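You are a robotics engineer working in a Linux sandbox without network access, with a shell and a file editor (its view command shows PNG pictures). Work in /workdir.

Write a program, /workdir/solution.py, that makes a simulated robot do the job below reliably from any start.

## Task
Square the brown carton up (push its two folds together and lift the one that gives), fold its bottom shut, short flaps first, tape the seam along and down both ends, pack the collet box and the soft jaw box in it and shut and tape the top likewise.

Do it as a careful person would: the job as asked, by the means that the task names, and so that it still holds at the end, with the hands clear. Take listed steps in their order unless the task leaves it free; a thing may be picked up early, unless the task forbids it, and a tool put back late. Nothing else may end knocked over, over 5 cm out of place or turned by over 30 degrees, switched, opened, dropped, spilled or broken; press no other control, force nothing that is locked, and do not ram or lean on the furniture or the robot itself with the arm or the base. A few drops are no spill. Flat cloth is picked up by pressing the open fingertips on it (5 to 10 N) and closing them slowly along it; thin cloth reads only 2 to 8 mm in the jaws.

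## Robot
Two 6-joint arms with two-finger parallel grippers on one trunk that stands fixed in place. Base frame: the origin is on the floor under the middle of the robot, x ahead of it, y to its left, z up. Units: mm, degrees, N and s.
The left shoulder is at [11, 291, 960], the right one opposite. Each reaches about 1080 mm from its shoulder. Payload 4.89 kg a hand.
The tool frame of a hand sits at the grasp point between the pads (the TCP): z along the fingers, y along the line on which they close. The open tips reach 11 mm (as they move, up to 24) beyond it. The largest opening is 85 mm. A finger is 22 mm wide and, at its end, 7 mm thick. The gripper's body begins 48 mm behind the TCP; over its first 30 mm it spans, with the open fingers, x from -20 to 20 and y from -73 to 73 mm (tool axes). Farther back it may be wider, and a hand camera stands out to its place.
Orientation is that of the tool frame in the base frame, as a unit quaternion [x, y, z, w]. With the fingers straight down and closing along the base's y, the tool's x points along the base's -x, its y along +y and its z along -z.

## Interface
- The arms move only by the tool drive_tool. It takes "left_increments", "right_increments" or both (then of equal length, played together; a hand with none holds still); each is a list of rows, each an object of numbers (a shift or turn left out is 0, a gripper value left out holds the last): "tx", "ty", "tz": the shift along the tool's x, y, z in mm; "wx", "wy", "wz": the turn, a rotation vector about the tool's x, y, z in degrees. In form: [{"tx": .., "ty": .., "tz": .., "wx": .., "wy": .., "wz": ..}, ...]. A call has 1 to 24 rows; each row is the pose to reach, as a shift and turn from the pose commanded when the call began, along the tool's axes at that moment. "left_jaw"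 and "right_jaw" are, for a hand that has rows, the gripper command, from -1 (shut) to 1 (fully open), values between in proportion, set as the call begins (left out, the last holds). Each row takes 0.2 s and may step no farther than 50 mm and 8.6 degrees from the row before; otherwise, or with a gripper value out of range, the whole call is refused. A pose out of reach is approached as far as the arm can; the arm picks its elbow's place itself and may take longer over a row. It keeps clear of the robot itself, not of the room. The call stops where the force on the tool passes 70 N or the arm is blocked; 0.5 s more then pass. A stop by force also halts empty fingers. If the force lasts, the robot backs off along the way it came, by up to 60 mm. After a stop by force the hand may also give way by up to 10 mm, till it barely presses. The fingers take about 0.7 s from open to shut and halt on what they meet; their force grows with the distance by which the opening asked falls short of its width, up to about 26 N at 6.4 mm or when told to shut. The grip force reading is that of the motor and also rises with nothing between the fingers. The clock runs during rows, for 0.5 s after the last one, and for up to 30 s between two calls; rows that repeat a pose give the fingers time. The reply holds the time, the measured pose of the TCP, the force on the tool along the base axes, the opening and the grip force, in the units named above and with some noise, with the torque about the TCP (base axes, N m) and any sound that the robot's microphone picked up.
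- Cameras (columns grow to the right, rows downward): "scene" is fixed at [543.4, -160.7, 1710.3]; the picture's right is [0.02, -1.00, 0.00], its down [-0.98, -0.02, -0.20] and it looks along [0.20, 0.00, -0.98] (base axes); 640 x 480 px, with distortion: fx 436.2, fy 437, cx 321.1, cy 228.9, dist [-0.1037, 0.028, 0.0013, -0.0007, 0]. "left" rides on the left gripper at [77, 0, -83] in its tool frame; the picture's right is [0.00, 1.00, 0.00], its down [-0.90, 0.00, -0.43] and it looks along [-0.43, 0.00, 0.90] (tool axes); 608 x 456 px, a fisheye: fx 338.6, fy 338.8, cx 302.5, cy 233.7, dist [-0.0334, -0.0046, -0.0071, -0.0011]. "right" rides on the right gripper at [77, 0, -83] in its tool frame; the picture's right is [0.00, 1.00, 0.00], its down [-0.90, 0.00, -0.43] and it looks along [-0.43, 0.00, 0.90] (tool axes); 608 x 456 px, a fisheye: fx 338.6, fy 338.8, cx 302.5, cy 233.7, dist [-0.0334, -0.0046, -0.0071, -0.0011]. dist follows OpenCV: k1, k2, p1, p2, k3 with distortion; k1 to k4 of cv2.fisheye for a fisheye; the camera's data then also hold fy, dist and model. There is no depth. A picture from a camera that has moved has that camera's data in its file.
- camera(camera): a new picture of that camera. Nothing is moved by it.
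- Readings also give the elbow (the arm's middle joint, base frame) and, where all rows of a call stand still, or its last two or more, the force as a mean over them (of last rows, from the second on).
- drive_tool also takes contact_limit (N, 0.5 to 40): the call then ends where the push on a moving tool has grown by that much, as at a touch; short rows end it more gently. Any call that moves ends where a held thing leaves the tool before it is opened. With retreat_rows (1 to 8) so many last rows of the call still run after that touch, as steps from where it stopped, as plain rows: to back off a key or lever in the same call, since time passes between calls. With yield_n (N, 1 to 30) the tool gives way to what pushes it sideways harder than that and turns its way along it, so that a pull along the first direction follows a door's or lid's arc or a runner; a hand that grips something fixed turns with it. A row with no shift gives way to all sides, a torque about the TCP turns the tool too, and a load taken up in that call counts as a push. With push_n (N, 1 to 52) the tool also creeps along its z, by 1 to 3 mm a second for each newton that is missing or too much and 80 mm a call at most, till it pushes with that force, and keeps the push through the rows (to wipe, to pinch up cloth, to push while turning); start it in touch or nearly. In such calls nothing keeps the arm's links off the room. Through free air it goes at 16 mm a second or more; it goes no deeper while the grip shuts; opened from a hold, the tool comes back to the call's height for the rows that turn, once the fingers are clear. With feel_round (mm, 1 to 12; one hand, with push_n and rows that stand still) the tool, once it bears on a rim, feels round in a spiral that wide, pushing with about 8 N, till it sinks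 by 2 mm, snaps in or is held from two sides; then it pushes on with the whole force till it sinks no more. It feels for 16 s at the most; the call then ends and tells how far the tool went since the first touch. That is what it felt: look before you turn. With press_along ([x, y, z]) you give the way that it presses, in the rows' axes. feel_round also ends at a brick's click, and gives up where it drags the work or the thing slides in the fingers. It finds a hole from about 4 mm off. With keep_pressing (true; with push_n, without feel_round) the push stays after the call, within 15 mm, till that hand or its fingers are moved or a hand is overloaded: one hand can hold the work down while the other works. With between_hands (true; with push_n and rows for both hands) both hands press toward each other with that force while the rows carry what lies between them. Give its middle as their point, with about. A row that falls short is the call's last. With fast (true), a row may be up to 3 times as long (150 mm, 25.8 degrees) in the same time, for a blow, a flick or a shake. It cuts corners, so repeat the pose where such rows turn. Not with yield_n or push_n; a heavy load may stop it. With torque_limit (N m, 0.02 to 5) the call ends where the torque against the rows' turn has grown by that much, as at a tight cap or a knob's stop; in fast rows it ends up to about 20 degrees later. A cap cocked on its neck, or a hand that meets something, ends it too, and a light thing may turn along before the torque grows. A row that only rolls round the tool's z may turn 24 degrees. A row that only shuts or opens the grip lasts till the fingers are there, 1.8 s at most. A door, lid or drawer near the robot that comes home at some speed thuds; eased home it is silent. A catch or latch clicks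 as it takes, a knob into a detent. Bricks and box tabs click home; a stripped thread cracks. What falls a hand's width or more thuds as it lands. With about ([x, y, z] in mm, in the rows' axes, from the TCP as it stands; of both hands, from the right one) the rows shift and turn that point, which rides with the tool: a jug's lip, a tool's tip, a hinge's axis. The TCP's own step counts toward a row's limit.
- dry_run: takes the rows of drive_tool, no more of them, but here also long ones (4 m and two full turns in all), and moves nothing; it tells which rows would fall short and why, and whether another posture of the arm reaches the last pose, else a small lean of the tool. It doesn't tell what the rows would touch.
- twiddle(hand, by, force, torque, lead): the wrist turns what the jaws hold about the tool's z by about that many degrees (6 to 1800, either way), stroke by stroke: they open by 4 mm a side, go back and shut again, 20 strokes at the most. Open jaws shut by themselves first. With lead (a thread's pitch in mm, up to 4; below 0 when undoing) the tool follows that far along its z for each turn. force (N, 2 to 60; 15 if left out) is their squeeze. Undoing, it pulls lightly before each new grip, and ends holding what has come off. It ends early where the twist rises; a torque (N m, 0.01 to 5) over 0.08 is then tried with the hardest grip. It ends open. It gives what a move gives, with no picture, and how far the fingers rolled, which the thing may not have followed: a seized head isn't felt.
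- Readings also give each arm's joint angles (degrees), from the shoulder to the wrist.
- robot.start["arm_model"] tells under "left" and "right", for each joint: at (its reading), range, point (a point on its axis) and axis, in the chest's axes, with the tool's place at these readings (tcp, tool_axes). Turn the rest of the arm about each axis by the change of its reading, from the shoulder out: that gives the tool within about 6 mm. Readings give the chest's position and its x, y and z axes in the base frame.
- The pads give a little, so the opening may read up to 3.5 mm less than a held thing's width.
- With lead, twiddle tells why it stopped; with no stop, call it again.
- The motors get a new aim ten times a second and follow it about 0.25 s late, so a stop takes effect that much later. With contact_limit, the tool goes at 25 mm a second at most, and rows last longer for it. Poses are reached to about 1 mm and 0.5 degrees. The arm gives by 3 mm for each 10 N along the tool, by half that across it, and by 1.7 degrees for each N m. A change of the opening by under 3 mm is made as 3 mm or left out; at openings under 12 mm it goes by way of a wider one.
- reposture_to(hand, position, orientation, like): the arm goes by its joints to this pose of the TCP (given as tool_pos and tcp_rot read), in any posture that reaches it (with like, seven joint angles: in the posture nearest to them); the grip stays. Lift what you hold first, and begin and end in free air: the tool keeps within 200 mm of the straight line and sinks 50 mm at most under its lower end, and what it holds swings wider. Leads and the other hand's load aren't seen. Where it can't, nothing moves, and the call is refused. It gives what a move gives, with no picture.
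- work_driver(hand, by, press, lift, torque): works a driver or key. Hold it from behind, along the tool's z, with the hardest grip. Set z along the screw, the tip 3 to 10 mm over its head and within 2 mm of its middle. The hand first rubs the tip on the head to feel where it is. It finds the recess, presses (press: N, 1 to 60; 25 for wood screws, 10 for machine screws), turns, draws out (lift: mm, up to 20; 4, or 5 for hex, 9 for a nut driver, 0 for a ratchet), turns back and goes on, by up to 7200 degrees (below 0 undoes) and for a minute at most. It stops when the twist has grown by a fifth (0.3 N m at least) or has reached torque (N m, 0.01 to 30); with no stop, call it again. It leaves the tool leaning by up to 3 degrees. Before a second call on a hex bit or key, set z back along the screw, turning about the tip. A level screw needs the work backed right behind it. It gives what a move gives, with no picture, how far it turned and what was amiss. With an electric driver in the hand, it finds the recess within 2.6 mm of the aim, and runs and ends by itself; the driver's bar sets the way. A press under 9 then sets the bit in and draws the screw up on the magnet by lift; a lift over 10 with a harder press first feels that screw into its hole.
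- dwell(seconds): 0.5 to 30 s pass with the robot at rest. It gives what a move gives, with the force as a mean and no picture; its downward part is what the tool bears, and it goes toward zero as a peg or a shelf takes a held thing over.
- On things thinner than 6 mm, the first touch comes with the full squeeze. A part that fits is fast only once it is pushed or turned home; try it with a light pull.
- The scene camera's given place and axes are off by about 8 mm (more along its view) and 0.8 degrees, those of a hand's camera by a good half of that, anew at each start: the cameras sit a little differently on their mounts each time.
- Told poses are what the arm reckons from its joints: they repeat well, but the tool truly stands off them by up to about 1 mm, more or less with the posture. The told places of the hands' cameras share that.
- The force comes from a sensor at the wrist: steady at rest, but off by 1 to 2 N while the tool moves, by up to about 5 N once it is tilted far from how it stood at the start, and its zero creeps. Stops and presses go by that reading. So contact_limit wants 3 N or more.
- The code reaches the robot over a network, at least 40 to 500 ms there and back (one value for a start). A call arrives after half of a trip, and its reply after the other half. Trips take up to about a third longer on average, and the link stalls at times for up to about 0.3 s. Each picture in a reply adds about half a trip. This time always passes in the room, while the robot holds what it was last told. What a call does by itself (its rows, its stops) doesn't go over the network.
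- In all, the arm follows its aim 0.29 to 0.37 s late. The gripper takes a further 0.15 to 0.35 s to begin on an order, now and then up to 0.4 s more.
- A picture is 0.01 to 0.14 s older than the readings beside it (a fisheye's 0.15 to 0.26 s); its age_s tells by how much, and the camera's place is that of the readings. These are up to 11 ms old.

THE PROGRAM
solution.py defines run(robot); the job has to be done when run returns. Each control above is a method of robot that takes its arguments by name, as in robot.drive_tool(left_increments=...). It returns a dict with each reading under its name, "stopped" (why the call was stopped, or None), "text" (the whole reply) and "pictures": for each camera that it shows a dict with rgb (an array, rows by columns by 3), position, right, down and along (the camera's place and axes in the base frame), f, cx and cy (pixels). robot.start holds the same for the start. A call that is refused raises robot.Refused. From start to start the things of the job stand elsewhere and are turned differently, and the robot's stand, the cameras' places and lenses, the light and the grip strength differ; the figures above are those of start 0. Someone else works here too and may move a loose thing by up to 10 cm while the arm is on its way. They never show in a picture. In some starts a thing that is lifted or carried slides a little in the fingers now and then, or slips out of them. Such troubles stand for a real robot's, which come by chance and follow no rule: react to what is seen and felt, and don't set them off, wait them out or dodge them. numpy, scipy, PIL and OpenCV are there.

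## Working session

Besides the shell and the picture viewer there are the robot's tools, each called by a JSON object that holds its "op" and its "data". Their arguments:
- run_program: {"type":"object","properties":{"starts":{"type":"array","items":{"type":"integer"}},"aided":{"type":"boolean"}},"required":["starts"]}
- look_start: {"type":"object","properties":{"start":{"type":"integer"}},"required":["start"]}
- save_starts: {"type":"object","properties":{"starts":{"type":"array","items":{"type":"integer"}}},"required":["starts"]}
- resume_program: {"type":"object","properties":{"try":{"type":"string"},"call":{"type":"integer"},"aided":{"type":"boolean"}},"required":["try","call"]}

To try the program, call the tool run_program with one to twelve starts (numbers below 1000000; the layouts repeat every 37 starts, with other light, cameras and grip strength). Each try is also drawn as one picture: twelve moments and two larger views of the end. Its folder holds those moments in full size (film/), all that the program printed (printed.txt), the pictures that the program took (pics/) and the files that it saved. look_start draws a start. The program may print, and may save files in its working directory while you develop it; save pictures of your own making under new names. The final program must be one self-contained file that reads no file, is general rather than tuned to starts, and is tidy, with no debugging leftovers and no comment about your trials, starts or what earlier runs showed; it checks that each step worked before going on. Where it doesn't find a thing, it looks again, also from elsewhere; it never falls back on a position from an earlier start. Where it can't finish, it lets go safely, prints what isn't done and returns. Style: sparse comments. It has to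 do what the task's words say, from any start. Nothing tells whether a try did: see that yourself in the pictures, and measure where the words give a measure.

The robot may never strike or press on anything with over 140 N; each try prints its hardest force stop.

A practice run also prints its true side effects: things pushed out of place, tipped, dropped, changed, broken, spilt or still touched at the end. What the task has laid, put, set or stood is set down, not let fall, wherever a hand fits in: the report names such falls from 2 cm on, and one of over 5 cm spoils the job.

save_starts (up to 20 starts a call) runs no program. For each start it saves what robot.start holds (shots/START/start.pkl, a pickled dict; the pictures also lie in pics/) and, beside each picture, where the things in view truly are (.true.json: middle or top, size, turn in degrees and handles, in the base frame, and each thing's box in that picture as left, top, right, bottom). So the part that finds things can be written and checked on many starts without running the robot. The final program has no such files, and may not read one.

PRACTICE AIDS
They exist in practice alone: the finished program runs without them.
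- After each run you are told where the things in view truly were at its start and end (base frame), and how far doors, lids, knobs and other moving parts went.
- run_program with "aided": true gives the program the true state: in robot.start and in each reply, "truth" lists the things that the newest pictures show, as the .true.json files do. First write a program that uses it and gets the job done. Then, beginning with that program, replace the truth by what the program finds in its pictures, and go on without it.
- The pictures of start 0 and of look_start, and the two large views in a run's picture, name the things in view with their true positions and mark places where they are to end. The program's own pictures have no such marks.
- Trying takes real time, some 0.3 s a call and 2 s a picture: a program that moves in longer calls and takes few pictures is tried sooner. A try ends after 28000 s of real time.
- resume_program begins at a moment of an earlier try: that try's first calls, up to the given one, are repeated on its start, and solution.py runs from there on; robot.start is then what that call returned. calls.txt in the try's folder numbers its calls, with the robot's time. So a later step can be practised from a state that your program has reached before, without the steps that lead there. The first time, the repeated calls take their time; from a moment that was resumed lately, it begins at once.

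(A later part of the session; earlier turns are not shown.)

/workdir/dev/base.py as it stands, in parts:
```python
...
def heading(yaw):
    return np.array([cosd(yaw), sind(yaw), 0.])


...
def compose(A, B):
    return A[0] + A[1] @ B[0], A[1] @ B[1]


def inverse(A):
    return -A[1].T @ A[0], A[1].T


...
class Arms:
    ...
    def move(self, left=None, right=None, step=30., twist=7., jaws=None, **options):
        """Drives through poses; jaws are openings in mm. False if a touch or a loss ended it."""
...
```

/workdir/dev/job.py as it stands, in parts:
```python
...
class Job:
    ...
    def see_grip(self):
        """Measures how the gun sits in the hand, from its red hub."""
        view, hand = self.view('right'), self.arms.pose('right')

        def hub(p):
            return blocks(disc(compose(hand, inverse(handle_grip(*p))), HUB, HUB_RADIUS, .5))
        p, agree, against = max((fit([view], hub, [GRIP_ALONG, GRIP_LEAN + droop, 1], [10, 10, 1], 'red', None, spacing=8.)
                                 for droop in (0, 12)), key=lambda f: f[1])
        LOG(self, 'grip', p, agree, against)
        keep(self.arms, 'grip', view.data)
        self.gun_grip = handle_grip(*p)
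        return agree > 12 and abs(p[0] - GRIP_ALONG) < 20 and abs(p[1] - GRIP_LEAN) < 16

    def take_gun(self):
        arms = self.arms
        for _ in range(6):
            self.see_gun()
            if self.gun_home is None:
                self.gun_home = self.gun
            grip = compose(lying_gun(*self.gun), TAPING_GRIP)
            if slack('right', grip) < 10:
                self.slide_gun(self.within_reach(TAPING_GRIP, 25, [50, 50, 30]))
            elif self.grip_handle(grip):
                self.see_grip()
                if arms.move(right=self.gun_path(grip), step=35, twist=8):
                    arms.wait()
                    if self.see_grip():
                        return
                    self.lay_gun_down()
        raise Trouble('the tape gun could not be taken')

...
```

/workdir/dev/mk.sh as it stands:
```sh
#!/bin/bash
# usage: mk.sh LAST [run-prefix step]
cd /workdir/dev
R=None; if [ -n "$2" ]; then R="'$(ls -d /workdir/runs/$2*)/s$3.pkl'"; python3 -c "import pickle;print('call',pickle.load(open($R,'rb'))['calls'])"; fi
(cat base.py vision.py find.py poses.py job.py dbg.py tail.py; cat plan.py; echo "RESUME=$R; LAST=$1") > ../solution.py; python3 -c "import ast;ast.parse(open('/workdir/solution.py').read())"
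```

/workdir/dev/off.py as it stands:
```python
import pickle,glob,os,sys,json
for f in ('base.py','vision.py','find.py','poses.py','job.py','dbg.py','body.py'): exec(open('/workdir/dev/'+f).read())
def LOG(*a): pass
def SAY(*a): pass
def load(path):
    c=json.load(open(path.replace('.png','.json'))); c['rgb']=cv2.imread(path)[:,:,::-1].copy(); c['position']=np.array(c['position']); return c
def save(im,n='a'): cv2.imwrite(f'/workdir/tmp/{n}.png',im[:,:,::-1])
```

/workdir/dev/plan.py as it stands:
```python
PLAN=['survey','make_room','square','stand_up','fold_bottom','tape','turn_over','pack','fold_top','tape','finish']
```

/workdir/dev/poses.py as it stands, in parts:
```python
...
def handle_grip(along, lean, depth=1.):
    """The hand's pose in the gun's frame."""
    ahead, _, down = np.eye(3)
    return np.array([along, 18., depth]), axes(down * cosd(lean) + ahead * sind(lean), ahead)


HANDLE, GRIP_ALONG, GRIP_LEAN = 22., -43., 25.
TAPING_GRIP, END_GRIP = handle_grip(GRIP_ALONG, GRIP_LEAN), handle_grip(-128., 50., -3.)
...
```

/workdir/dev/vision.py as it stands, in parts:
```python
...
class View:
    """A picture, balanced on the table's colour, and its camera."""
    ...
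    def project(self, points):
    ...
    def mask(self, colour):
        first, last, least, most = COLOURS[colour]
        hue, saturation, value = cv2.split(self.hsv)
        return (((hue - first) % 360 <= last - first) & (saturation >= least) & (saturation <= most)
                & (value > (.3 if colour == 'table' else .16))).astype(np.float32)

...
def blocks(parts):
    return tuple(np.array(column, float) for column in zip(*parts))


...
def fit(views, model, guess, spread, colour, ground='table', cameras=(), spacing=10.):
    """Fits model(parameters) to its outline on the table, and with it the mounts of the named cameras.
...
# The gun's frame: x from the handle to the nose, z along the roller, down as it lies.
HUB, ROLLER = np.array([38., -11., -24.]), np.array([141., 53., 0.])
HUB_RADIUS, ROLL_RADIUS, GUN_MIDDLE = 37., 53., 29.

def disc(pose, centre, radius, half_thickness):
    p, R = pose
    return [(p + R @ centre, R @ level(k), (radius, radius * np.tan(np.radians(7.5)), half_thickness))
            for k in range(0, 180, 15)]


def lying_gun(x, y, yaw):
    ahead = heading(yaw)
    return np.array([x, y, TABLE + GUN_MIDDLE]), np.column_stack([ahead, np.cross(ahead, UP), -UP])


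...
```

```bash
cd /workdir; ls runs/029_start21; cat runs/029_start21/printed.txt | tail -40; cat > tmp/g1.py <<'E'
exec(open('/workdir/dev/off.py').read())
st=pickle.load(open('/workdir/runs/029_start21/s5.pkl','rb')); M=st['mounts']; print(M)
ims=[]
for f in sorted(glob.glob('/workdir/runs/029_start21/k*_grip.pkl')):
    d=pickle.load(open(f,'rb')); t=[x for x in d['truth'] if 'gun' in x['name']]
    print(f[-14:],t, d['poses']['right'][0], d['w'])
    v=View('right',d['pic'],M); im=np.clip(v.rgb*255,0,255).astype(np.uint8).copy()
    G=compose(d['poses']['right'],inverse(TAPING_GRIP))
    for c,r,col in ((HUB,HUB_RADIUS,(0,255,0)),(HUB,ROLL_RADIUS,(255,255,0)),(ROLLER+[0,0,-24],12,(0,255,255))):
        P=np.array([G[0]+G[1]@(c+r*heading(k)) for k in range(0,360,6)])
        for q in v.project(P): cv2.circle(im,tuple(np.int32(q)),1,col,-1)
    ims.append(im)
while len(ims)%2: ims.append(ims[0]*0)
save(np.vstack([np.hstack(ims[i:i+2]) for i in range(0,min(len(ims),4),2)]))
E
python3 tmp/g1.py
```

```text
calls.txt
film
film.png
k000_grip.pkl
k001_grip.pkl
k002_grip.pkl
k003_grip.pkl
k004_grip.pkl
k005_grip.pkl
k006_grip.pkl
pics
printed.txt
s2.pkl
s3.pkl
s4.pkl
s5.pkl
solution.py
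  carried t218 L [-11.6   7.   -1. ] R [10.1 -6.7 -0.5] lw=86 c=None y=None t=None
  down t219 L [-12.6   5.9   2. ] R [11.6 -7.   0. ] lw=87 c=None y=None t=None
  STOP t 220.5 stopped in row 4 (left hand): the held thing left the tool; the commanded pose is now the 
carton t227 [671.2 -57.2 -71.9  87.3   0.    1.1  -0.9   0.6] 120 0.03 | true [672.  -57.5] lw=87 c=None y=None t=None
  pinched t236 L [-13.6  -0.5  -0.5] R [14.2  0.3 -0.3] lw=90 c=None y=None t=None
  carried t245 L [-14.9   0.2  -1.6] R [16.2  2.7 -0.6] lw=89 c=None y=None t=None
  down t246 L [-16.3   0.6   2.7] R [14.1  4.1  5. ] lw=90 c=None y=None t=None
  STOP t 247.7 stopped in row 4 (right hand): the held thing left the tool; the commanded pose is now the
carton t255 [674.3 -57.9 -71.9  88.3  -1.5  -2.7   0.8  -0.1] 98 0.0 | true [673.5 -57.5] lw=90 c=[605, -80, 861] y=-72 t=90
  pinched t263 L [-13.5  -0.2  -0.6] R [14.   0.3  0.3] lw=90 c=[606, -81, 861] y=-72 t=90
  carried t266 L [-11.6  -6.   -0.6] R [13.4  6.5  0. ] lw=90 c=[621, -110, 869] y=-45 t=90
  down t267 L [-11.7  -6.4   2.2] R [13.4  5.9  1.8] lw=90 c=[621, -109, 861] y=-45 t=90
  STOP t 268.2 stopped in row 4 (left hand): the held thing left the tool; the commanded pose is now the 
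carton t275 [671.5 -60.3 -45.5  90.2  -0.4  -2.3  -0.6  -0.1] 102 0.02 | true [671.5 -58.5] lw=90 c=[620, -109, 861] y=-45 t=90
== 4 fold_bottom call 135
  bent True t285 L [3.5 0.  2.5] R [-1.1  2.   0.4] lbf=151 lw=89 rbf=148 c=[622, -111, 861] y=-45 t=90
  off t295 L [ 1.2 -0.1 -0.7] R [ 1.1  1.2 -1.8] lbf=91 lw=89 rbf=89 c=[621, -111, 861] y=-45 t=90
carton t298 [674.4 -61.3 -44.6  87.1  -1.2  88.1   0.5  88.5] 126 0.07 | true [673. -61.] lbf=91 lw=89 rbf=89 c=[621, -111, 861] y=-45 t=90
  bent True t308 L [1.6 1.7 3.9] R [ 0.9 -1.9  4.9] bbf=88 fbf=88 lbf=91 lw=88 rbf=90 c=[631, -107, 861] y=-39 t=90
  off t318 L [ 1.1 -0.2 -0.3] R [ 1.4  1.1 -1.5] bbf=52 fbf=51 lbf=91 lw=88 rbf=89 c=[631, -107, 861] y=-39 t=90
carton t321 [679.8 -53.8 -39.8  87.5  50.5  89.5  53.4  89.4] 192 0.06 | true [679.5 -53.5] bbf=52 fbf=51 lbf=91 lw=88 rbf=89 c=[631, -107, 861] y=-39 t=90
== 5 tape call 152
gun t328 [1117.1 -393.8   53.1] [1117.0, -392.0, 769.0] 54.0 
gun t356 [1069.7 -395.3   27.6] [1070.0, -394.0, 769.0] 29.0 
grip t370 [-40.8  28.9   0.8] 4 0.8 
grip t379 [-41.9  33.    0.8] 4 0.79 
  laid [ 0.5 -0.4 -1. ] t390 L [ 2.  -0.3 -0.5] R [-0.3  1.9 -3.6] bbf=52 fbf=51 lbf=91 lw=88 rbf=89 c=[631, -107, 861] y=-39 t=90
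gun t403 [1074.5 -395.2   26.7] [1075.0, -394.0, 769.0] 28.0 
grip t417 [-41.   28.9   0.7] 3 0.85 
  STOP t 419.7 stopped in row 8 (right hand): the held thing left the tool; the commanded pose is now the
gun t428 [1073.2 -390.5   50.4] [1073.0, -388.0, 769.0] 51.0 
gun t456 [1068.7 -393.3   28.5] [1069.0, -392.0, 769.0] 29.0 
grip t470 [-41.   29.2   0.8] 5 0.77 
grip t479 [-42.2  32.5   0.7] 3 0.84 
  laid [ 0.5  0.2 -1.2] t490 L [ 1.5 -0.4 -0.4] R [-0.3  1.7 -3.8] bbf=52 fbf=51 lbf=91 lw=88 rbf=89 c=[631, -107, 861] y=-39 t=90
gun t502 [1072.3 -393.1   27.8] [1073.0, -392.0, 769.0] 29.0 
grip t516 [-41.6  28.9   0.7] 4 0.79 
grip t526 [-45.7  35.6   0.7] 5 0.71 
  laid [ 0.3  0.4 -1.6] t536 L [ 1.5 -0.1 -0.6] R [-0.2  1.3 -3. ] bbf=52 fbf=51 lbf=91 lw=88 rbf=89 c=[631, -107, 861] y=-39 t=90
TROUBLE the tape gun could not be taken
{'scene': array([ 0.5, -1.7,  8.7, -0.1, -0.2, -0.2]), 'left': array([-1.2, -1.9,  2. ,  0.3,  0. , -0.1]), 'right': array([ 2.3, -2.3, 11.2,  0.1, -0.9,  0.6])}
/k000_grip.pkl [{'name': 'red tape gun', 'centre': [1071.0, -396.0, 769.0], 'size': [307.0, 125.0, 58.0], 'yaw': 28.0, 'tilt': 0, 'foot_top_z': [740.0, 798.0], 'handles': [[997.0, -455.0, 769.0]]}] [1040.3 -431.7  768.6] {'left': 85.3, 'right': 22.1}
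/k001_grip.pkl [{'name': 'red tape gun', 'centre': [919.0, -302.0, 967.0], 'size': [307.0, 125.0, 58.0], 'yaw': 131.0, 'tilt': 92, 'foot_top_z': [806.0, 1127.0], 'handles': [[947.0, -336.0, 1051.0]]}] [ 928.5 -312.1 1013.2] {'left': 85.3, 'right': 22.1}
/k002_grip.pkl [{'name': 'red tape gun', 'centre': [1076.0, -395.0, 769.0], 'size': [307.0, 125.0, 58.0], 'yaw': 27.0, 'tilt': 0, 'foot_top_z': [740.0, 798.0], 'handles': [[1000.0, -453.0, 769.0]]}] [1044.2 -430.4  768.2] {'left': 85.3, 'right': 22.1}
/k003_grip.pkl [{'name': 'red tape gun', 'centre': [1070.0, -393.0, 769.0], 'size': [307.0, 125.0, 58.0], 'yaw': 29.0, 'tilt': 0, 'foot_top_z': [740.0, 798.0], 'handles': [[997.0, -454.0, 769.0]]}] [1039.7 -429.2  768.5] {'left': 85.3, 'right': 22.1}
/k004_grip.pkl [{'name': 'red tape gun', 'centre': [918.0, -302.0, 967.0], 'size': [307.0, 125.0, 58.0], 'yaw': 131.0, 'tilt': 92, 'foot_top_z': [807.0, 1127.0], 'handles': [[946.0, -337.0, 1051.0]]}] [ 927.7 -312.5 1013.5] {'left': 85.3, 'right': 22.1}
/k005_grip.pkl [{'name': 'red tape gun', 'centre': [1073.0, -392.0, 769.0], 'size': [307.0, 125.0, 58.0], 'yaw': 28.0, 'tilt': 0, 'foot_top_z': [740.0, 798.0], 'handles': [[1000.0, -452.0, 769.0]]}] [1042.4 -428.4  768.3] {'left': 85.3, 'right': 22.1}
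/k006_grip.pkl [{'name': 'red tape gun', 'centre': [920.0, -299.0, 965.0], 'size': [307.0, 125.0, 58.0], 'yaw': 123.0, 'tilt': 96, 'foot_top_z': [804.0, 1126.0], 'handles': [[943.0, -338.0, 1049.0]]}] [ 928.2 -312.3 1013.5] {'left': 85.3, 'right': 22.1}
```

View /workdir/tmp/a.png

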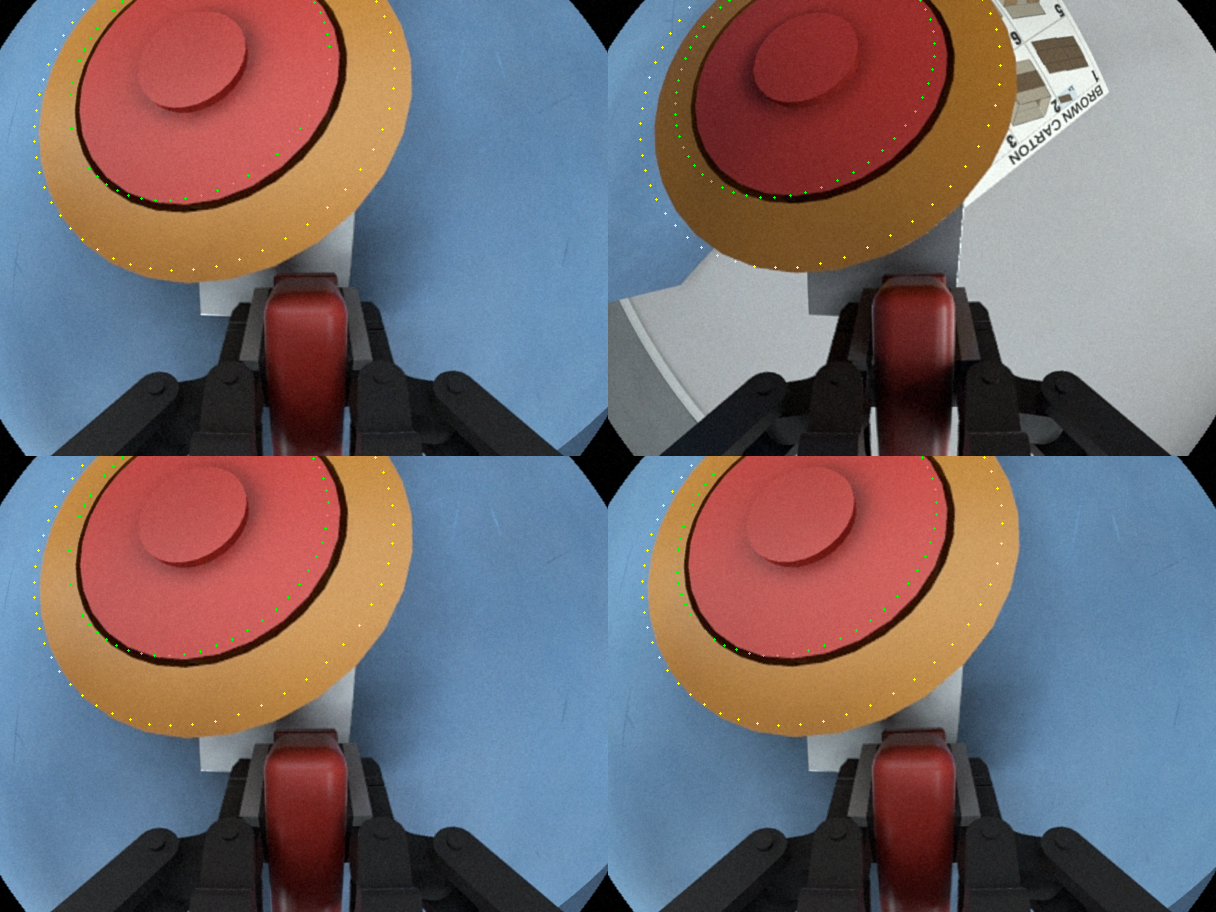

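```bash
cd /workdir; cat > tmp/g2.py <<'E'
exec(open('/workdir/dev/off.py').read())
from scipy.optimize import least_squares
st=pickle.load(open('/workdir/runs/029_start21/s5.pkl','rb')); M=st['mounts']
def edge(v,col):
    m=(cv2.GaussianBlur(v.mask(col),(0,0),1)>.5).astype(np.uint8); m[272:]=0 if col=='red' else m[272:]
    m=cv2.morphologyEx(m,cv2.MORPH_OPEN,np.ones((9,9),np.uint8))
    if col!='red': m[290:]=0; m=cv2.morphologyEx(m,cv2.MORPH_CLOSE,np.ones((15,15),np.uint8))
    c=max(cv2.findContours(m,cv2.RETR_EXTERNAL,cv2.CHAIN_APPROX_NONE)[0],key=cv2.contourArea)[:,0].astype(float)
    return c[(c[:,1]>8)&(c[:,1]<265)][::4]
for f in sorted(glob.glob('/workdir/runs/029_start21/k*_grip.pkl')):
    d=pickle.load(open(f,'rb')); t=[x for x in d['truth'] if 'gun' in x['name']][0]
    v=View('right',d['pic'],M); H=d['poses']['right']
    E=[edge(v,'red'),edge(v,'warm')]
    def res(p,free):
        G=compose(H,inverse(handle_grip(-43,p[0]))); out=[]
        for e,r,z in zip(E,(p[4],53),(p[3],p[3])):
            P=G[0]+(np.array([p[1],p[2],z])+r*np.array([heading(k) for k in range(0,361,1)]))@G[1].T
            q=v.project(P); D=np.linalg.norm(e[:,None]-q[None],axis=2); i=D[:,:-1].argmin(1); tt=q[i+1]-q[i]; tt/=np.linalg.norm(tt,axis=1,keepdims=True)
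            out.append(np.cross(e-q[i],tt))
        return np.concatenate(out+[[(p[0]-25)*(0 if free else 100)]])
    for free in (0,1):
        s=least_squares(res,[25,38,-8,-24,36],args=(free,),loss='soft_l1'); print(f[-13:-9],free,s.x,np.median(np.abs(s.fun)).round(2),end=' | ')
    if t['tilt']==0:
        G=lying_gun(*t['centre'][:2],t['yaw']); print('true grip',compose(inverse(G),H)[0], 'handle',G[1].T@(t['handles'][0]-G[0]))
    else: print(t['tilt'])
E
python3 tmp/g2.py 2>&1 | grep -v Warn
```

```text
  out.append(np.cross(e-q[i],tt))
k000 0 [ 25.   35.7  -7.4 -24.3  35.8] 0.39 | k000 1 [ 24.4  35.8  -7.4 -23.6  35.8] 0.37 | true grip [-43.9  17.1   0.4] handle [-93.   17.4   0. ]
k001 0 [ 25.   36.8  -6.3 -20.8  35.4] 0.75 | k001 1 [ 27.2  36.2  -6.2 -23.5  35.6] 0.49 | 92
k002 0 [ 25.   35.8  -6.9 -24.5  35.8] 0.42 | k002 1 [ 24.5  35.9  -6.9 -23.9  35.7] 0.37 | true grip [-44.4  17.1   0.8] handle [-94.   17.2   0. ]
k003 0 [ 25.   35.9  -7.3 -24.   35.8] 0.34 | k003 1 [ 24.7  35.9  -7.3 -23.6  35.7] 0.34 | true grip [-44.1  17.    0.5] handle [-93.4  18.    0. ]
k004 0 [ 25.   37.1  -6.2 -21.   35.4] 0.87 | k004 1 [ 27.4  36.4  -6.2 -23.9  35.6] 0.5 | 92
k005 0 [ 25.   36.3  -7.3 -24.   35.8] 0.36 | k005 1 [ 24.7  36.3  -7.3 -23.7  35.8] 0.35 | true grip [-44.1  17.8   0.7] handle [-92.6  18.7   0. ]
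k006 0 [ 25.   39.9  -6.3 -15.2  34.6] 2.88 | k006 1 [ 30.9  38.5  -6.3 -22.6  35.3] 1.35 | 96
```

```bash
cd /workdir/dev; python3 - <<'E'
import re
s=open('vision.py').read()
s=s.replace("HUB, ROLLER = np.array([38., -11., -24.])","HUB, ROLLER = np.array([36., -9., -24.])").replace("GUN_MIDDLE = 37., 53., 29.","GUN_MIDDLE = 35.8, 53., 29.")
open('vision.py','w').write(s)
s=open('job.py').read()
s=s.replace("""            return blocks(disc(compose(hand, inverse(handle_grip(*p))), HUB, HUB_RADIUS, .5))
        p, agree, against = max((fit([view], hub, [GRIP_ALONG, GRIP_LEAN + droop, 1], [10, 10, 1], 'red', None, spacing=8.)
                                 for droop in (0, 12)), key=lambda f: f[1])""","""            return blocks(disc(compose(hand, inverse(handle_grip(*p[:3]))), HUB + [0, p[3], 0], HUB_RADIUS, .1))
        p, agree, against = max((fit([view], hub, [GRIP_ALONG, GRIP_LEAN + droop, 1, 2], [10, 10, .7, 4], 'red', None, spacing=8.)
                                 for droop in (2, 12)), key=lambda f: f[1])""")
s=s.replace("self.gun_grip = handle_grip(*p)\n","self.gun_grip = handle_grip(*p[:3])\n")
s=s.replace("                self.see_grip()\n                if arms.move(right=self.gun_path","                if arms.move(right=self.gun_path")
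open('job.py','w').write(s)
E
cat > ../tmp/g3.py <<'E'
exec(open('/workdir/dev/off.py').read())
import time
def LOG(j,*a): print(*a)
def keep(*a): pass
st=pickle.load(open('/workdir/runs/029_start21/s5.pkl','rb')); M=st['mounts']
class J(Job):
    def __init__(s): pass
for f in sorted(glob.glob('/workdir/runs/029_start21/k*_grip.pkl')):
    d=pickle.load(open(f,'rb')); j=J(); j.view=lambda c:View('right',d['pic'],M)
    class A: pose=lambda s,h:d['poses'][h]
    j.arms=A(); t=time.time(); print(j.see_grip(),time.time()-t)
E
python3 ../tmp/g3.py
```

```text
grip [-42.8  24.5   1.1   1.7] 34 0.0
True 0.22377967834472656
grip [-43.1  27.4   1.    2.7] 36 0.0
True 0.22053956985473633
grip [-42.9  24.4   1.1   2.1] 34 0.0
True 0.22452282905578613
grip [-42.9  24.7   1.    1.8] 34 0.0
True 0.22812795639038086
grip [-43.4  27.5   1.1   2.8] 36 0.0
True 0.22852826118469238
grip [-43.3  24.8   1.1   1.8] 34 0.0
True 0.22991609573364258
grip [-45.5  32.    1.    2.2] 32 0.0
True 0.22945427894592285
```

```bash
cd /workdir/dev; ./mk.sh 6 029 5
```

```text
call 152
```

{"op": "resume_program", "data": {"try": "029_start21", "call": 152, "aided": true}}

```text
start 21: the program ran to its end; ended at 480 s after 72 calls; force stops 0; side effects: spares carton back bottom is still touched; picture: runs/030_start21/film.png
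truly, at the start (base frame, mm): brown carton middle [736.0, -145.0, 742.0], turned -18.0 degrees; collet box middle [632.0, 62.0, 758.0], turned 97.0 degrees; brown carton inside top [723.0, -188.0, 813.0], turned -18.0 degrees; soft jaw box middle [789.0, 63.0, 760.0], turned 143.0 degrees; brown carton left top flap middle [733.0, -58.0, 748.0], turned to 0.0 degrees (shut 90.0, open 0.0); brown carton left bottom flap middle [683.0, -215.0, 748.0], turned to 0.0 degrees (shut 90.0, open 0.0); brown carton front top flap middle [763.0, -63.0, 742.0], turned to 0.0 degrees (shut 90.0, open 0.0); brown carton front bottom flap middle [710.0, -228.0, 742.0], turned to 0.0 degrees (shut 90.0, open 0.0); brown carton left wall middle [708.0, -136.0, 748.0], turned to 2.0 degrees (shut 90.0, open 0.0); leaflet middle [1026.0, 110.0, 873.0], turned -34.0 degrees; brown carton back bottom flap middle [843.0, -270.0, 751.0], turned to 0.0 degrees (shut 90.0, open 0.0); brown carton back top flap middle [896.0, -106.0, 751.0], turned to 0.0 degrees (shut 90.0, open 0.0); brown carton back wall middle [870.0, -188.0, 751.0], turned to 178.0 degrees (shut 90.0, open 0.0)
truly, at the end (base frame, mm): brown carton middle [479.0, 153.0, 861.0], turned -112.0 degrees; collet box middle [611.0, 284.0, 758.0], turned -165.0 degrees; brown carton inside top [546.0, 126.0, 906.0], turned -112.0 degrees; soft jaw box middle [740.0, 321.0, 760.0], turned -135.0 degrees; brown carton right bottom flap middle [521.0, 65.0, 909.0], turned to 88.5 degrees (shut 90.0, open 0.0); brown carton back bottom flap middle [586.0, 109.0, 934.0], turned to 53.2 degrees (shut 90.0, open 0.0); brown carton front bottom flap middle [505.0, 142.0, 934.0], turned to 51.9 degrees (shut 90.0, open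 0.0); brown carton right wall middle [507.0, 32.0, 861.0], turned to 89.9 degrees (shut 90.0, open 0.0); brown carton back wall middle [612.0, 98.0, 861.0], turned to 90.1 degrees (shut 90.0, open 0.0); brown carton left bottom flap middle [571.0, 187.0, 908.0], turned to 90.5 degrees (shut 90.0, open 0.0); brown carton right top flap middle [507.0, 32.0, 779.0], turned to -0.0 degrees (shut 90.0, open 0.0); brown carton left wall middle [585.0, 220.0, 861.0], turned to 89.9 degrees (shut 90.0, open 0.0); brown carton back top flap middle [612.0, 98.0, 775.0], turned to -0.0 degrees (shut 90.0, open 0.0); leaflet middle [1027.0, 114.0, 873.0], turned -35.0 degrees; red tape gun middle [1075.0, -389.0, 769.0], turned 29.0 degrees
truly, parts that move: brown carton left top flap turns from 90 (shut) to 0 (open) degrees: 0 at the start, 0 to 1.4 on the way, 1.4 at the end; brown carton left bottom flap turns from 90 (shut) to 0 (open) degrees: 0 at the start, 0 to 152.1 on the way, 90.5 at the end; brown carton front top flap turns from 90 (shut) to 0 (open) degrees: 0 at the start, -0.3 to 0.9 on the way, 0.6 at the end; brown carton front bottom flap turns from 90 (shut) to 0 (open) degrees: 0 at the start, 0 to 90.3 on the way, 51.9 at the end; brown carton left wall turns from 90 (shut) to 0 (open) degrees: 2 at the start, 2 to 135 on the way, 89.9 at the end; brown carton back bottom flap turns from 90 (shut) to 0 (open) degrees: 0 at the start, 0 to 90.3 on the way, 53.2 at the end; brown carton back top flap turns from 90 (shut) to 0 (open) degrees: 0 at the start, -0.1 to 2.4 on the way, -0 at the end; brown carton back wall turns from 90 (shut) to 0 (open) degrees: 178 at the start, 45 to 178 on the way, 90.1 at the end
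pped in row 3 (left hand): the held thing left the tool; the commanded pose is now the 
  STOP t 410.1 stopped in row 10 (left hand): the held thing left the tool; the commanded pose is now the
  (-50, 7, 58) [-47.   -2.    8.9] rip t417 L [-2.8  0.7  1.1] R [ 2.6 -0.1  1.5] bbf=53 fbf=82 lbf=91 lw=87 rbf=89 c=[588, 66, 861] y=-66 t=90
  (-98, 7, 45) [-98.5  -1.5   6. ]  t420 L [-1.6  0.2 -0.9] R [-0.4  0.9 -1.9] bbf=53 fbf=54 lbf=91 lw=87 rbf=89 c=[573, 120, 861] y=-74 t=90
  (np.float64(-110.0), np.float64(-1.499999999999999), 22.5) [-109.8   -1.1   -1.5]  t424 L [-1.8  0.1 -1.1] R [ 0.3 -0.3  0.3] bbf=53 fbf=53 lbf=91 lw=87 rbf=89 c=[573, 129, 861] y=-73 t=90
  (-110, -40, 22) [-110.4   -0.3  -40.8]  t426 L [-1.6  0.2 -1. ] R [-1.2  1.  -1.9] bbf=53 fbf=53 lbf=91 lw=87 rbf=89 c=[574, 129, 861] y=-73 t=90
  (-110, -84, 32) [-109.9   -1.1  -84.3]  t427 L [-1.7  0.3 -1.1] R [-1.4  1.3 -1.9] bbf=53 fbf=53 lbf=91 lw=87 rbf=89 c=[575, 130, 861] y=-73 t=90
  (-110, -84, 38) [-109.9   -0.1  -84.7]  t429 L [-1.4  0.1 -1.3] R [-1.2  1.1 -2.8] bbf=53 fbf=53 lbf=91 lw=87 rbf=89 c=[576, 130, 861] y=-72 t=90
  (-110, -84, 43) [-110.3   -0.6  -85.1]  t430 L [-1.3  0.  -1. ] R [-1.4  1.3 -2.3] bbf=53 fbf=53 lbf=91 lw=87 rbf=89 c=[576, 129, 861] y=-72 t=90
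  (-110, -84, 48) [-110.    -0.2  -84.5]  t431 L [-1.4  0.3 -1.1] R [-1.1  1.4 -2.4] bbf=53 fbf=53 lbf=91 lw=87 rbf=89 c=[576, 129, 861] y=-72 t=90
  (-110, -84, 53) [-109.7   -1.   -84.2]  t433 L [-1.6  0.1 -1.2] R [-1.1  1.2 -2. ] bbf=53 fbf=53 lbf=91 lw=87 rbf=89 c=[576, 129, 861] y=-72 t=90
  (-110, -84, 58) [-110.5   -0.4  -84.5]  t434 L [-1.3  0.2 -1.1] R [-1.6  1.4 -2.6] bbf=53 fbf=53 lbf=91 lw=87 rbf=89 c=[577, 129, 861] y=-72 t=90
  (-150, -64, 55) [-150.4   -0.   -64.8]  t436 L [-1.4  0.1 -1.1] R [-0.6  1.  -2.2] bbf=53 fbf=53 lbf=91 lw=87 rbf=89 c=[577, 129, 861] y=-72 t=90
  laid [0.6 0.5 0.1] t453 L [-0.9  0.4 -2. ] R [ 0.5  2.9 -0.6] bbf=53 fbf=53 lbf=91 lw=87 rbf=89 c=[577, 129, 861] y=-72 t=90
carton t470 [719.1 -33.3 -33.2  87.8  86.   90.   90.   90. ] 19 0.9 | true [546.5 126. ] bbf=54 fbf=52 lbf=90 lw=90 rbf=88 c=[479, 153, 861] y=-112 t=90
carton t476 [ 600.8 -135.3  -40.2   86.7   90.    90.    90.    90. ] 0 1.0 | true [546.  125.5] bbf=54 fbf=52 lbf=90 lw=90 rbf=88 c=[479, 153, 861] y=-112 t=90
carton t480 [ 600.8 -135.3  -40.2   86.7   90.    90.    90.    90. ] 0 1.0 | true [546. 126.] bbf=53 fbf=52 lbf=90 lw=90 rbf=88 c=[479, 153, 861] y=-112 t=90
TROUBLE the carton is not where it was left
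```

```bash
cd /workdir; cat runs/030_start21/printed.txt | cut -c1-220; ls runs/030_start21 runs/030_start21/film
```

```text
== 5 tape call 152
gun t328 [1116.6 -392.1   53.9] [1117.0, -392.0, 769.0] 54.0 
gun t356 [1067.3 -392.3   29.5] [1067.0, -393.0, 769.0] 30.0 
grip t379 [-42.6  28.6   0.9   2.7] 36 0.0 
carton t382 [680.8 -55.3 -40.2  86.7  51.3  90.1  51.3  89.4] 148 0.06 | true [679.5 -53.5] bbf=52 fbf=51 lbf=91 lw=88 rbf=89 c=[631, -107, 861] y=-39 t=90
  (104, -65, 128) [111.1   0.7 -66. ] None t393 L [-2.4 -0.3  6.7] R [ 0.1 -0.6 -0.2] bbf=82 fbf=83 lbf=91 lw=87 rbf=90 c=[630, -107, 861] y=-39 t=90
  (110, -40, 128) [111.1   1.4 -41. ]  t396 L [-4.1 -0.9 13.3] R [ 2.1 -0.3 -0.5] bbf=90 fbf=90 lbf=91 lw=87 rbf=90 c=[630, -107, 861] y=-39 t=90
  (110, -6, 128) [111.1   0.7  -6.8]  t398 L [-4.2 -1.1 13.4] R [ 2.1 -0.3 -0.2] bbf=90 fbf=90 lbf=91 lw=87 rbf=90 c=[630, -107, 861] y=-39 t=90
  (np.float64(101.5), np.float64(7.0), 96.5) [103.6  -0.1   8. ] rip t402 L [-4.1 -0.7 13.2] R [3.3 1.1 0. ] bbf=90 fbf=90 lbf=91 lw=87 rbf=90 c=[630, -107, 861] y=-39 t=90
  (50, 7, 95) [59.5  0.6  7.5]  t405 L [-4.3 -0.8 13.2] R [8.1 1.5 2.4] bbf=90 fbf=90 lbf=91 lw=87 rbf=90 c=[630, -107, 861] y=-39 t=90
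  STOP t 405.9 stopped in row 3 (left hand): the held thing left the tool; the commanded pose is now the 
  STOP t 410.1 stopped in row 10 (left hand): the held thing left the tool; the commanded pose is now the
  (-50, 7, 58) [-47.   -2.    8.9] rip t417 L [-2.8  0.7  1.1] R [ 2.6 -0.1  1.5] bbf=53 fbf=82 lbf=91 lw=87 rbf=89 c=[588, 66, 861] y=-66 t=90
  (-98, 7, 45) [-98.5  -1.5   6. ]  t420 L [-1.6  0.2 -0.9] R [-0.4  0.9 -1.9] bbf=53 fbf=54 lbf=91 lw=87 rbf=89 c=[573, 120, 861] y=-74 t=90
  (np.float64(-110.0), np.float64(-1.499999999999999), 22.5) [-109.8   -1.1   -1.5]  t424 L [-1.8  0.1 -1.1] R [ 0.3 -0.3  0.3] bbf=53 fbf=53 lbf=91 lw=87 rbf=89 c=[573, 129, 861] y=-73 t=90
  (-110, -40, 22) [-110.4   -0.3  -40.8]  t426 L [-1.6  0.2 -1. ] R [-1.2  1.  -1.9] bbf=53 fbf=53 lbf=91 lw=87 rbf=89 c=[574, 129, 861] y=-73 t=90
  (-110, -84, 32) [-109.9   -1.1  -84.3]  t427 L [-1.7  0.3 -1.1] R [-1.4  1.3 -1.9] bbf=53 fbf=53 lbf=91 lw=87 rbf=89 c=[575, 130, 861] y=-73 t=90
  (-110, -84, 38) [-109.9   -0.1  -84.7]  t429 L [-1.4  0.1 -1.3] R [-1.2  1.1 -2.8] bbf=53 fbf=53 lbf=91 lw=87 rbf=89 c=[576, 130, 861] y=-72 t=90
  (-110, -84, 43) [-110.3   -0.6  -85.1]  t430 L [-1.3  0.  -1. ] R [-1.4  1.3 -2.3] bbf=53 fbf=53 lbf=91 lw=87 rbf=89 c=[576, 129, 861] y=-72 t=90
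  (-110, -84, 48) [-110.    -0.2  -84.5]  t431 L [-1.4  0.3 -1.1] R [-1.1  1.4 -2.4] bbf=53 fbf=53 lbf=91 lw=87 rbf=89 c=[576, 129, 861] y=-72 t=90
  (-110, -84, 53) [-109.7   -1.   -84.2]  t433 L [-1.6  0.1 -1.2] R [-1.1  1.2 -2. ] bbf=53 fbf=53 lbf=91 lw=87 rbf=89 c=[576, 129, 861] y=-72 t=90
  (-110, -84, 58) [-110.5   -0.4  -84.5]  t434 L [-1.3  0.2 -1.1] R [-1.6  1.4 -2.6] bbf=53 fbf=53 lbf=91 lw=87 rbf=89 c=[577, 129, 861] y=-72 t=90
  (-150, -64, 55) [-150.4   -0.   -64.8]  t436 L [-1.4  0.1 -1.1] R [-0.6  1.  -2.2] bbf=53 fbf=53 lbf=91 lw=87 rbf=89 c=[577, 129, 861] y=-72 t=90
  laid [0.6 0.5 0.1] t453 L [-0.9  0.4 -2. ] R [ 0.5  2.9 -0.6] bbf=53 fbf=53 lbf=91 lw=87 rbf=89 c=[577, 129, 861] y=-72 t=90
carton t470 [719.1 -33.3 -33.2  87.8  86.   90.   90.   90. ] 19 0.9 | true [546.5 126. ] bbf=54 fbf=52 lbf=90 lw=90 rbf=88 c=[479, 153, 861] y=-112 t=90
carton t476 [ 600.8 -135.3  -40.2   86.7   90.    90.    90.    90. ] 0 1.0 | true [546.  125.5] bbf=54 fbf=52 lbf=90 lw=90 rbf=88 c=[479, 153, 861] y=-112 t=90
carton t480 [ 600.8 -135.3  -40.2   86.7   90.    90.    90.    90. ] 0 1.0 | true [546. 126.] bbf=53 fbf=52 lbf=90 lw=90 rbf=88 c=[479, 153, 861] y=-112 t=90
TROUBLE the carton is not where it was left
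runs/030_start21:
calls.txt
film
film.png
k000_grip.pkl
pics
printed.txt
s5.pkl
solution.py

runs/030_start21/film:
00_165s.png
01_185s.png
02_198s.png
03_223s.png
04_249s.png
05_278s.png
06_295s.png
07_334s.png
08_376s.png
09_417s.png
10_443s.png
11_480s.png
```

View /workdir/runs/030_start21/film.png

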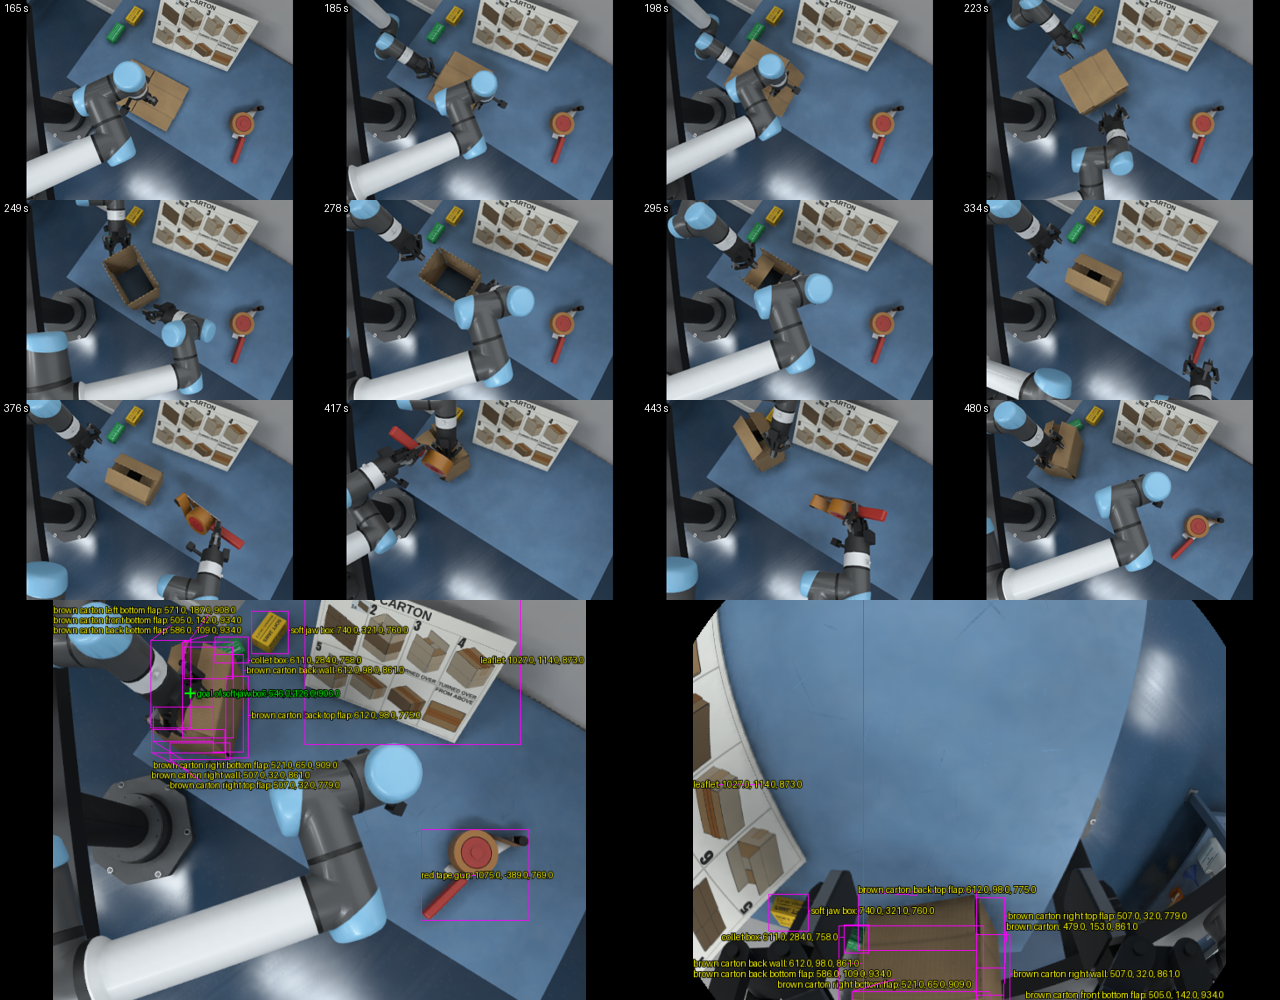

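```bash
cd /workdir; for r in 021 022 023 024; do echo == $r; cat runs/${r}_start17/printed.txt | cut -c1-200; done; cat dev/e19.py dev/e20.py dev/e21.py
```

```text
== 021
[-45.3  17.6   1.6] 24.527765623397297
wall t 192.5 FL [-2.4 -0.3  8.6] FR [ 3.4 -0.2 -1.2] w 22.0 bbf=90 fbf=90 lbf=90 lw=89 rbf=90 c=[601, -3, 861] y=-76 t=90 []
    [113.8   0.9  -6.5]
  MSG t 196.9 heard rip
corner t 196.9 FL [-1.9 -0.6  8.6] FR [5.5 1.9 0.3] w 22.0 bbf=90 fbf=90 lbf=90 lw=89 rbf=90 c=[601, -3, 861] y=-76 t=90 []
    [105.1   0.1   7.1]
  MSG t 200.8 heard rip
top t 200.8 FL [-2.  -0.6  7.5] FR [3.  1.8 8.4] w 22.0 bbf=90 fbf=90 lbf=90 lw=90 rbf=90 c=[600, -3, 861] y=-76 t=90 []
    [38.2  1.8 11.3]
off t 203.2 FL [-0.4  0.1 -0.1] FR [3.1 1.7 8.9] w 22.0 bbf=90 fbf=90 lbf=90 lw=90 rbf=90 c=[600, -3, 861] y=-76 t=90 []
23.331461414847638
  MSG t 211.3 stopped in row 10 (left hand) the force on the tool changed by as much as was asked; the commanded pose now lies on the row's line, as far along as the tool got
far t 211.3 FL [ 0.2 -0.1  1.7] FR [1.8 1.5 2.4] w 22.0 bbf=90 fbf=90 lbf=90 lw=90 rbf=90 c=[601, -2, 861] y=-76 t=90 []
[708.5  74.6 913.9]
  MSG t 216.0 heard rip, rip
top t 216.0 FL [-0.8 -0.2  2.1] FR [1.7 1.3 3.6] w 22.0 bbf=90 fbf=90 lbf=90 lw=90 rbf=90 c=[600, -3, 861] y=-76 t=90 []
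    [-53.3   1.6  12.7]
  MSG t 217.0 right hand out of reach, approached as far as the arm can row 1 (row 1: the arm would meet the other arm; short by 4.0 mm and 0.0 degrees)
top t 217.0 FL [-0.3 -0.2  1.7] FR [2.5 1.2 2.1] w 22.0 bbf=90 fbf=90 lbf=90 lw=90 rbf=90 c=[600, -3, 861] y=-76 t=90 []
    [-55.2   1.6  12.5]
  MSG t 218.1 right hand out of reach, approached as far as the arm can row 1 (row 1: the arm would meet the other arm; short by 8.0 mm and 1.0 degrees)
corner t 218.1 FL [-0.3 -0.4  1.5] FR [2.7 1.3 1.6] w 22.0 bbf=90 fbf=90 lbf=90 lw=90 rbf=90 c=[600, -3, 861] y=-76 t=90 []
    [-55.5   2.   12.5]
  MSG t 219.0 right hand out of reach, approached as far as the arm can row 1 (row 1: the arm would meet the other arm; short by 8.0 mm and 2.0 degrees)
down t 219.0 FL [-0.3 -0.7  1.7] FR [2.5 1.1 1.8] w 22.0 bbf=90 fbf=90 lbf=90 lw=90 rbf=90 c=[600, -3, 861] y=-76 t=90 []
    [-55.5   2.   12.5]
  MSG t 220.1 right hand out of reach, approached as far as the arm can row 1 (row 1: the arm would meet the other arm; short by 8.0 mm and 1.0 degrees)
35 t 220.1 FL [-0.3 -0.3  1.7] FR [2.6 1.7 1.5] w 22.0 bbf=90 fbf=90 lbf=90 lw=90 rbf=90 c=[600, -3, 861] y=-76 t=90 []
    [-55.5   2.   12.5]
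  MSG t 221.1 right hand out of reach, approached as far as the arm can row 1 (row 1: the arm would meet the other arm; short by 8.0 mm and 1.0 degrees)
45 t 221.1 FL [-0.3 -0.5  1.8] FR [2.7 1.6 1.7] w 22.0 bbf=90 fbf=90 lbf=90 lw=90 rbf=90 c=[600, -3, 861] y=-76 t=90 []
    [-55.5   2.   12.5]
  MSG t 222.0 right hand out of reach, approached as far as the arm can row 1 (row 1: the arm would meet the other arm; short by 8.0 mm and 1.0 degrees)
55 t 222.0 FL [-0.3 -0.1  1.8] FR [2.8 1.6 1.5] w 22.0 bbf=90 fbf=90 lbf=90 lw=90 rbf=90 c=[600, -3, 861] y=-76 t=90 []
    [-55.5   2.   12.5]
  MSG t 223.0 right hand out of reach, approached as far as the arm can row 1 (row 1: the arm would meet the other arm; short by 8.0 mm and 0.0 degrees)
65 t 223.0 FL [-0.4 -0.4  1.6] FR [2.7 1.3 1.7] w 22.0 bbf=90 fbf=90 lbf=90 lw=90 rbf=90 c=[600, -3, 861] y=-76 t=90 []
    [-55.5   2.   12.5]
  MSG t 223.9 right hand out of reach, approached as far as the arm can row 1 (row 1: the arm would meet the other arm; short by 8.0 mm and 0.0 degrees)
away t 223.9 FL [-0.2 -0.4  1.7] FR [2.6 1.3 1.5] w 22.0 bbf=90 fbf=90 lbf=90 lw=90 rbf=90 c=[600, -3, 861] y=-76 t=90 []
    [-55.5   2.   12.5]
== 022
[-45.5  17.8   1. ] 24.025929751680902
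off t 202.7 FL [-0.2  0.9 -0.7] FR [-0.   1.   8.1] w 22.0 bbf=90 fbf=90 lbf=90 lw=90 rbf=90 c=[600, -3, 861] y=-76 t=90 []
  MSG t 209.9 stopped in row 9 (left hand) the force on the tool changed by as much as was asked; the commanded pose now lies on the row's line, as far along as the tool got
far t 210.9 FL [-2.5 -1.5  9.6] FR [-1.5  1.3  1.2] w 22.0 bbf=90 fbf=90 lbf=90 lw=90 rbf=90 c=[601, -2, 861] y=-76 t=90 []
[712.2  96.3 913.2]
  MSG t 215.9 right hand out of reach, approached as far as the arm can row 21 (row 21: the arm would meet the other arm; short by 6.0 mm and 1.0 degrees)
  MSG t 215.9 heard rip, rip, rip, rip
== 023
[-44.3  17.4   1.2] 23.779554026122753
  STOP t 220.9 stopped in row 18 (left hand): the arm was blocked; the commanded pose is now the measured one
  MSG t 220.9 stopped in row 18 (left hand) the arm was blocked; the commanded pose is now the measured one
  MSG t 223.9 heard rip, rip
top 223.9 [-0.2  1.4  4.8] [-93.    0.3   9.8] [601.0, -2.0, 861.0] 90
corner 227.2 [-1.5  0.8 -1.3] [-111.1    0.7   -2.7] [602.0, -8.0, 861.0] 90
  MSG t 229.0 heard rip
down 229.0 [-1.9  0.4 -1.4] [-110.1    0.3  -31.8] [603.0, -13.0, 861.0] 90
down 230.5 [-2.   0.7 -1. ] [-108.     0.4  -56.3] [603.0, -13.0, 861.0] 90
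33 232.4 [-2.5  0.8 -2.6] [-108.     1.   -56.3] [603.0, -13.0, 861.0] 90
41 233.9 [-2.3  0.8 -1.8] [-107.1    0.2  -56.3] [604.0, -15.0, 861.0] 90
49 235.4 [-1.8  0.7 -2.3] [-106.9    1.   -56.2] [604.0, -15.0, 861.0] 90
  MSG t 237.2 heard snap
57 237.2 [-2.1  1.2 -1.8] [-106.9    0.5  -55.7] [605.0, -19.0, 861.0] 90
65 238.8 [-2.2  0.3 -2. ] [-107.2   -0.5  -55.7] [606.0, -26.0, 861.0] 90
away 241.5 [-1.2  1.2 -2.1] [-149.5    1.3  -56.4] [606.0, -26.0, 861.0] 90
== 024
  MSG t 249.4 right hand out of reach, approached as far as the arm can row 5 (row 5: joint 3 at its end (1 is at the shoulder); short by 12.0 mm and 4.0 degrees)
  MSG t 270.7 stopped in row 19 (right hand) the force on the tool changed by as much as was asked; the commanded pose now lies on the row's line, as far along as the tool got
[np.float64(29.23773971157081), np.float64(30.970714139634914)] {'left': (array([645.1, 115.9, 908.3]), array([[-0.1,  1. ,  0.2],
       [ 0.6,  0.2, -0.8],
       [-0.8,  0. , -0.6]])), 'right': (array([ 706.9, -131.9,  908.3]), array([[ 0.1, -1. , -0.2],
       [-0.6, -0.2,  0.8],
       [-0.8,  0. , -0.6]]))}
def run(robot):
    b=Arms(robot)
    C=np.array([676,-8,914.]); a=heading(-76); v=np.cross(UP,a)
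    b.picture('scene'); G=true_grip(b)
    P=compose(gun_lying((1004,-235,769),55),G)
    b.travel(1200,right=shifted(P,UP*30)); b.move(right=shifted(P,-UP*5),step=5,contact_limit=4); b.grip(right=60)
    b.move(right=(P[0]-P[1][:,2]*70,P[1]),step=20)
    b.move(left=(np.array([600,330,1100.]),b.aim['left'][1]))
    L={h:looking(C+s*a*240-UP*20,C+s*a*100-UP*45,-s*v) for h,s in (('left',-1),('right',1))}
    print([slack(h,L[h]) for h in L],L)
    L={h:placed(C+s*a*190+UP*10,leaning(s*a,25),[0,0,0]) for h,s in (('left',-1),('right',1))}
    b.travel(1050,jaws={'left':85,'right':85},**L); b.wait(); b.picture('left'); b.picture('right')
def run(robot):
    b=Arms(robot)
    x=np.array([1.,0,0]); y=np.array([0,1.,0])
    P=np.array([600,-120,1050.])
    Lp=looking(P+y*260+UP*70,P+UP*50,-x)
    print(slack('left',Lp))
    for k,(xx,w) in enumerate(((x*-1,50),(y*-1,50),(y*-1,58),(y*-1,0))):
        if k==0: b.travel(1080,left=Lp,right=(P,axes(-UP,xx)),jaws={'right':w,'left':85})
        else: b.move(right=swing('right',b.aim['right'],(P,axes(-UP,xx)))+[(P,axes(-UP,xx))]*3,jaws={'right':w})
        b.wait(); b.picture('left'); print(b.pose('right'),b.width('right'))
def upright(p,yaw): return np.asarray(p,float),leaning(heading(yaw),0)
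HOME={'left':upright([430,480,1050],180),'right':upright([430,-520,1050],180)}
def over(hand,at,yaw,height=180):
    sh=SHOULDER*[1,-1 if hand=='left' else 1,0]
    for back in range(0,400,20):
        p=np.array([at[0],at[1],0.]); p=p+unit(sh-p)*back+heading(yaw)*45+UP*(740+height)
        if slack(hand,upright(p,yaw))>8: return upright(p,yaw)
def run(robot):
    b=Arms(robot)
    b.travel(1050,jaws={'left':85,'right':85},**HOME)
    keep(b,'scene',b.picture('scene')); T=truth(b)
    F=np.array(T['carton']['centre'])+heading(T['carton']['yaw'])*70
    for h in HANDS:
        for yaw in ((135,225,315) if h=='left' else (225,135,45)):
            P=over(h,F,yaw)
            if P is None: print('no',h,yaw); continue
            b.travel(960,**{h:P}); b.wait(); keep(b,'cal_'+h,b.picture(h))
        if h=='left':
            for k in ('collet box','soft jaw box'):
                b.travel(960,left=over(h,T[k]['centre'],225,130)); b.wait(); keep(b,'box',b.picture(h))
        else:
            g=T['red tape gun']
            for yaw in (45,135,225):
                P=over(h,g['centre'],yaw,150)
                b.travel(960,right=P); b.wait(); keep(b,'gun',b.picture(h))
        b.travel(1050,**{h:HOME[h]})
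```

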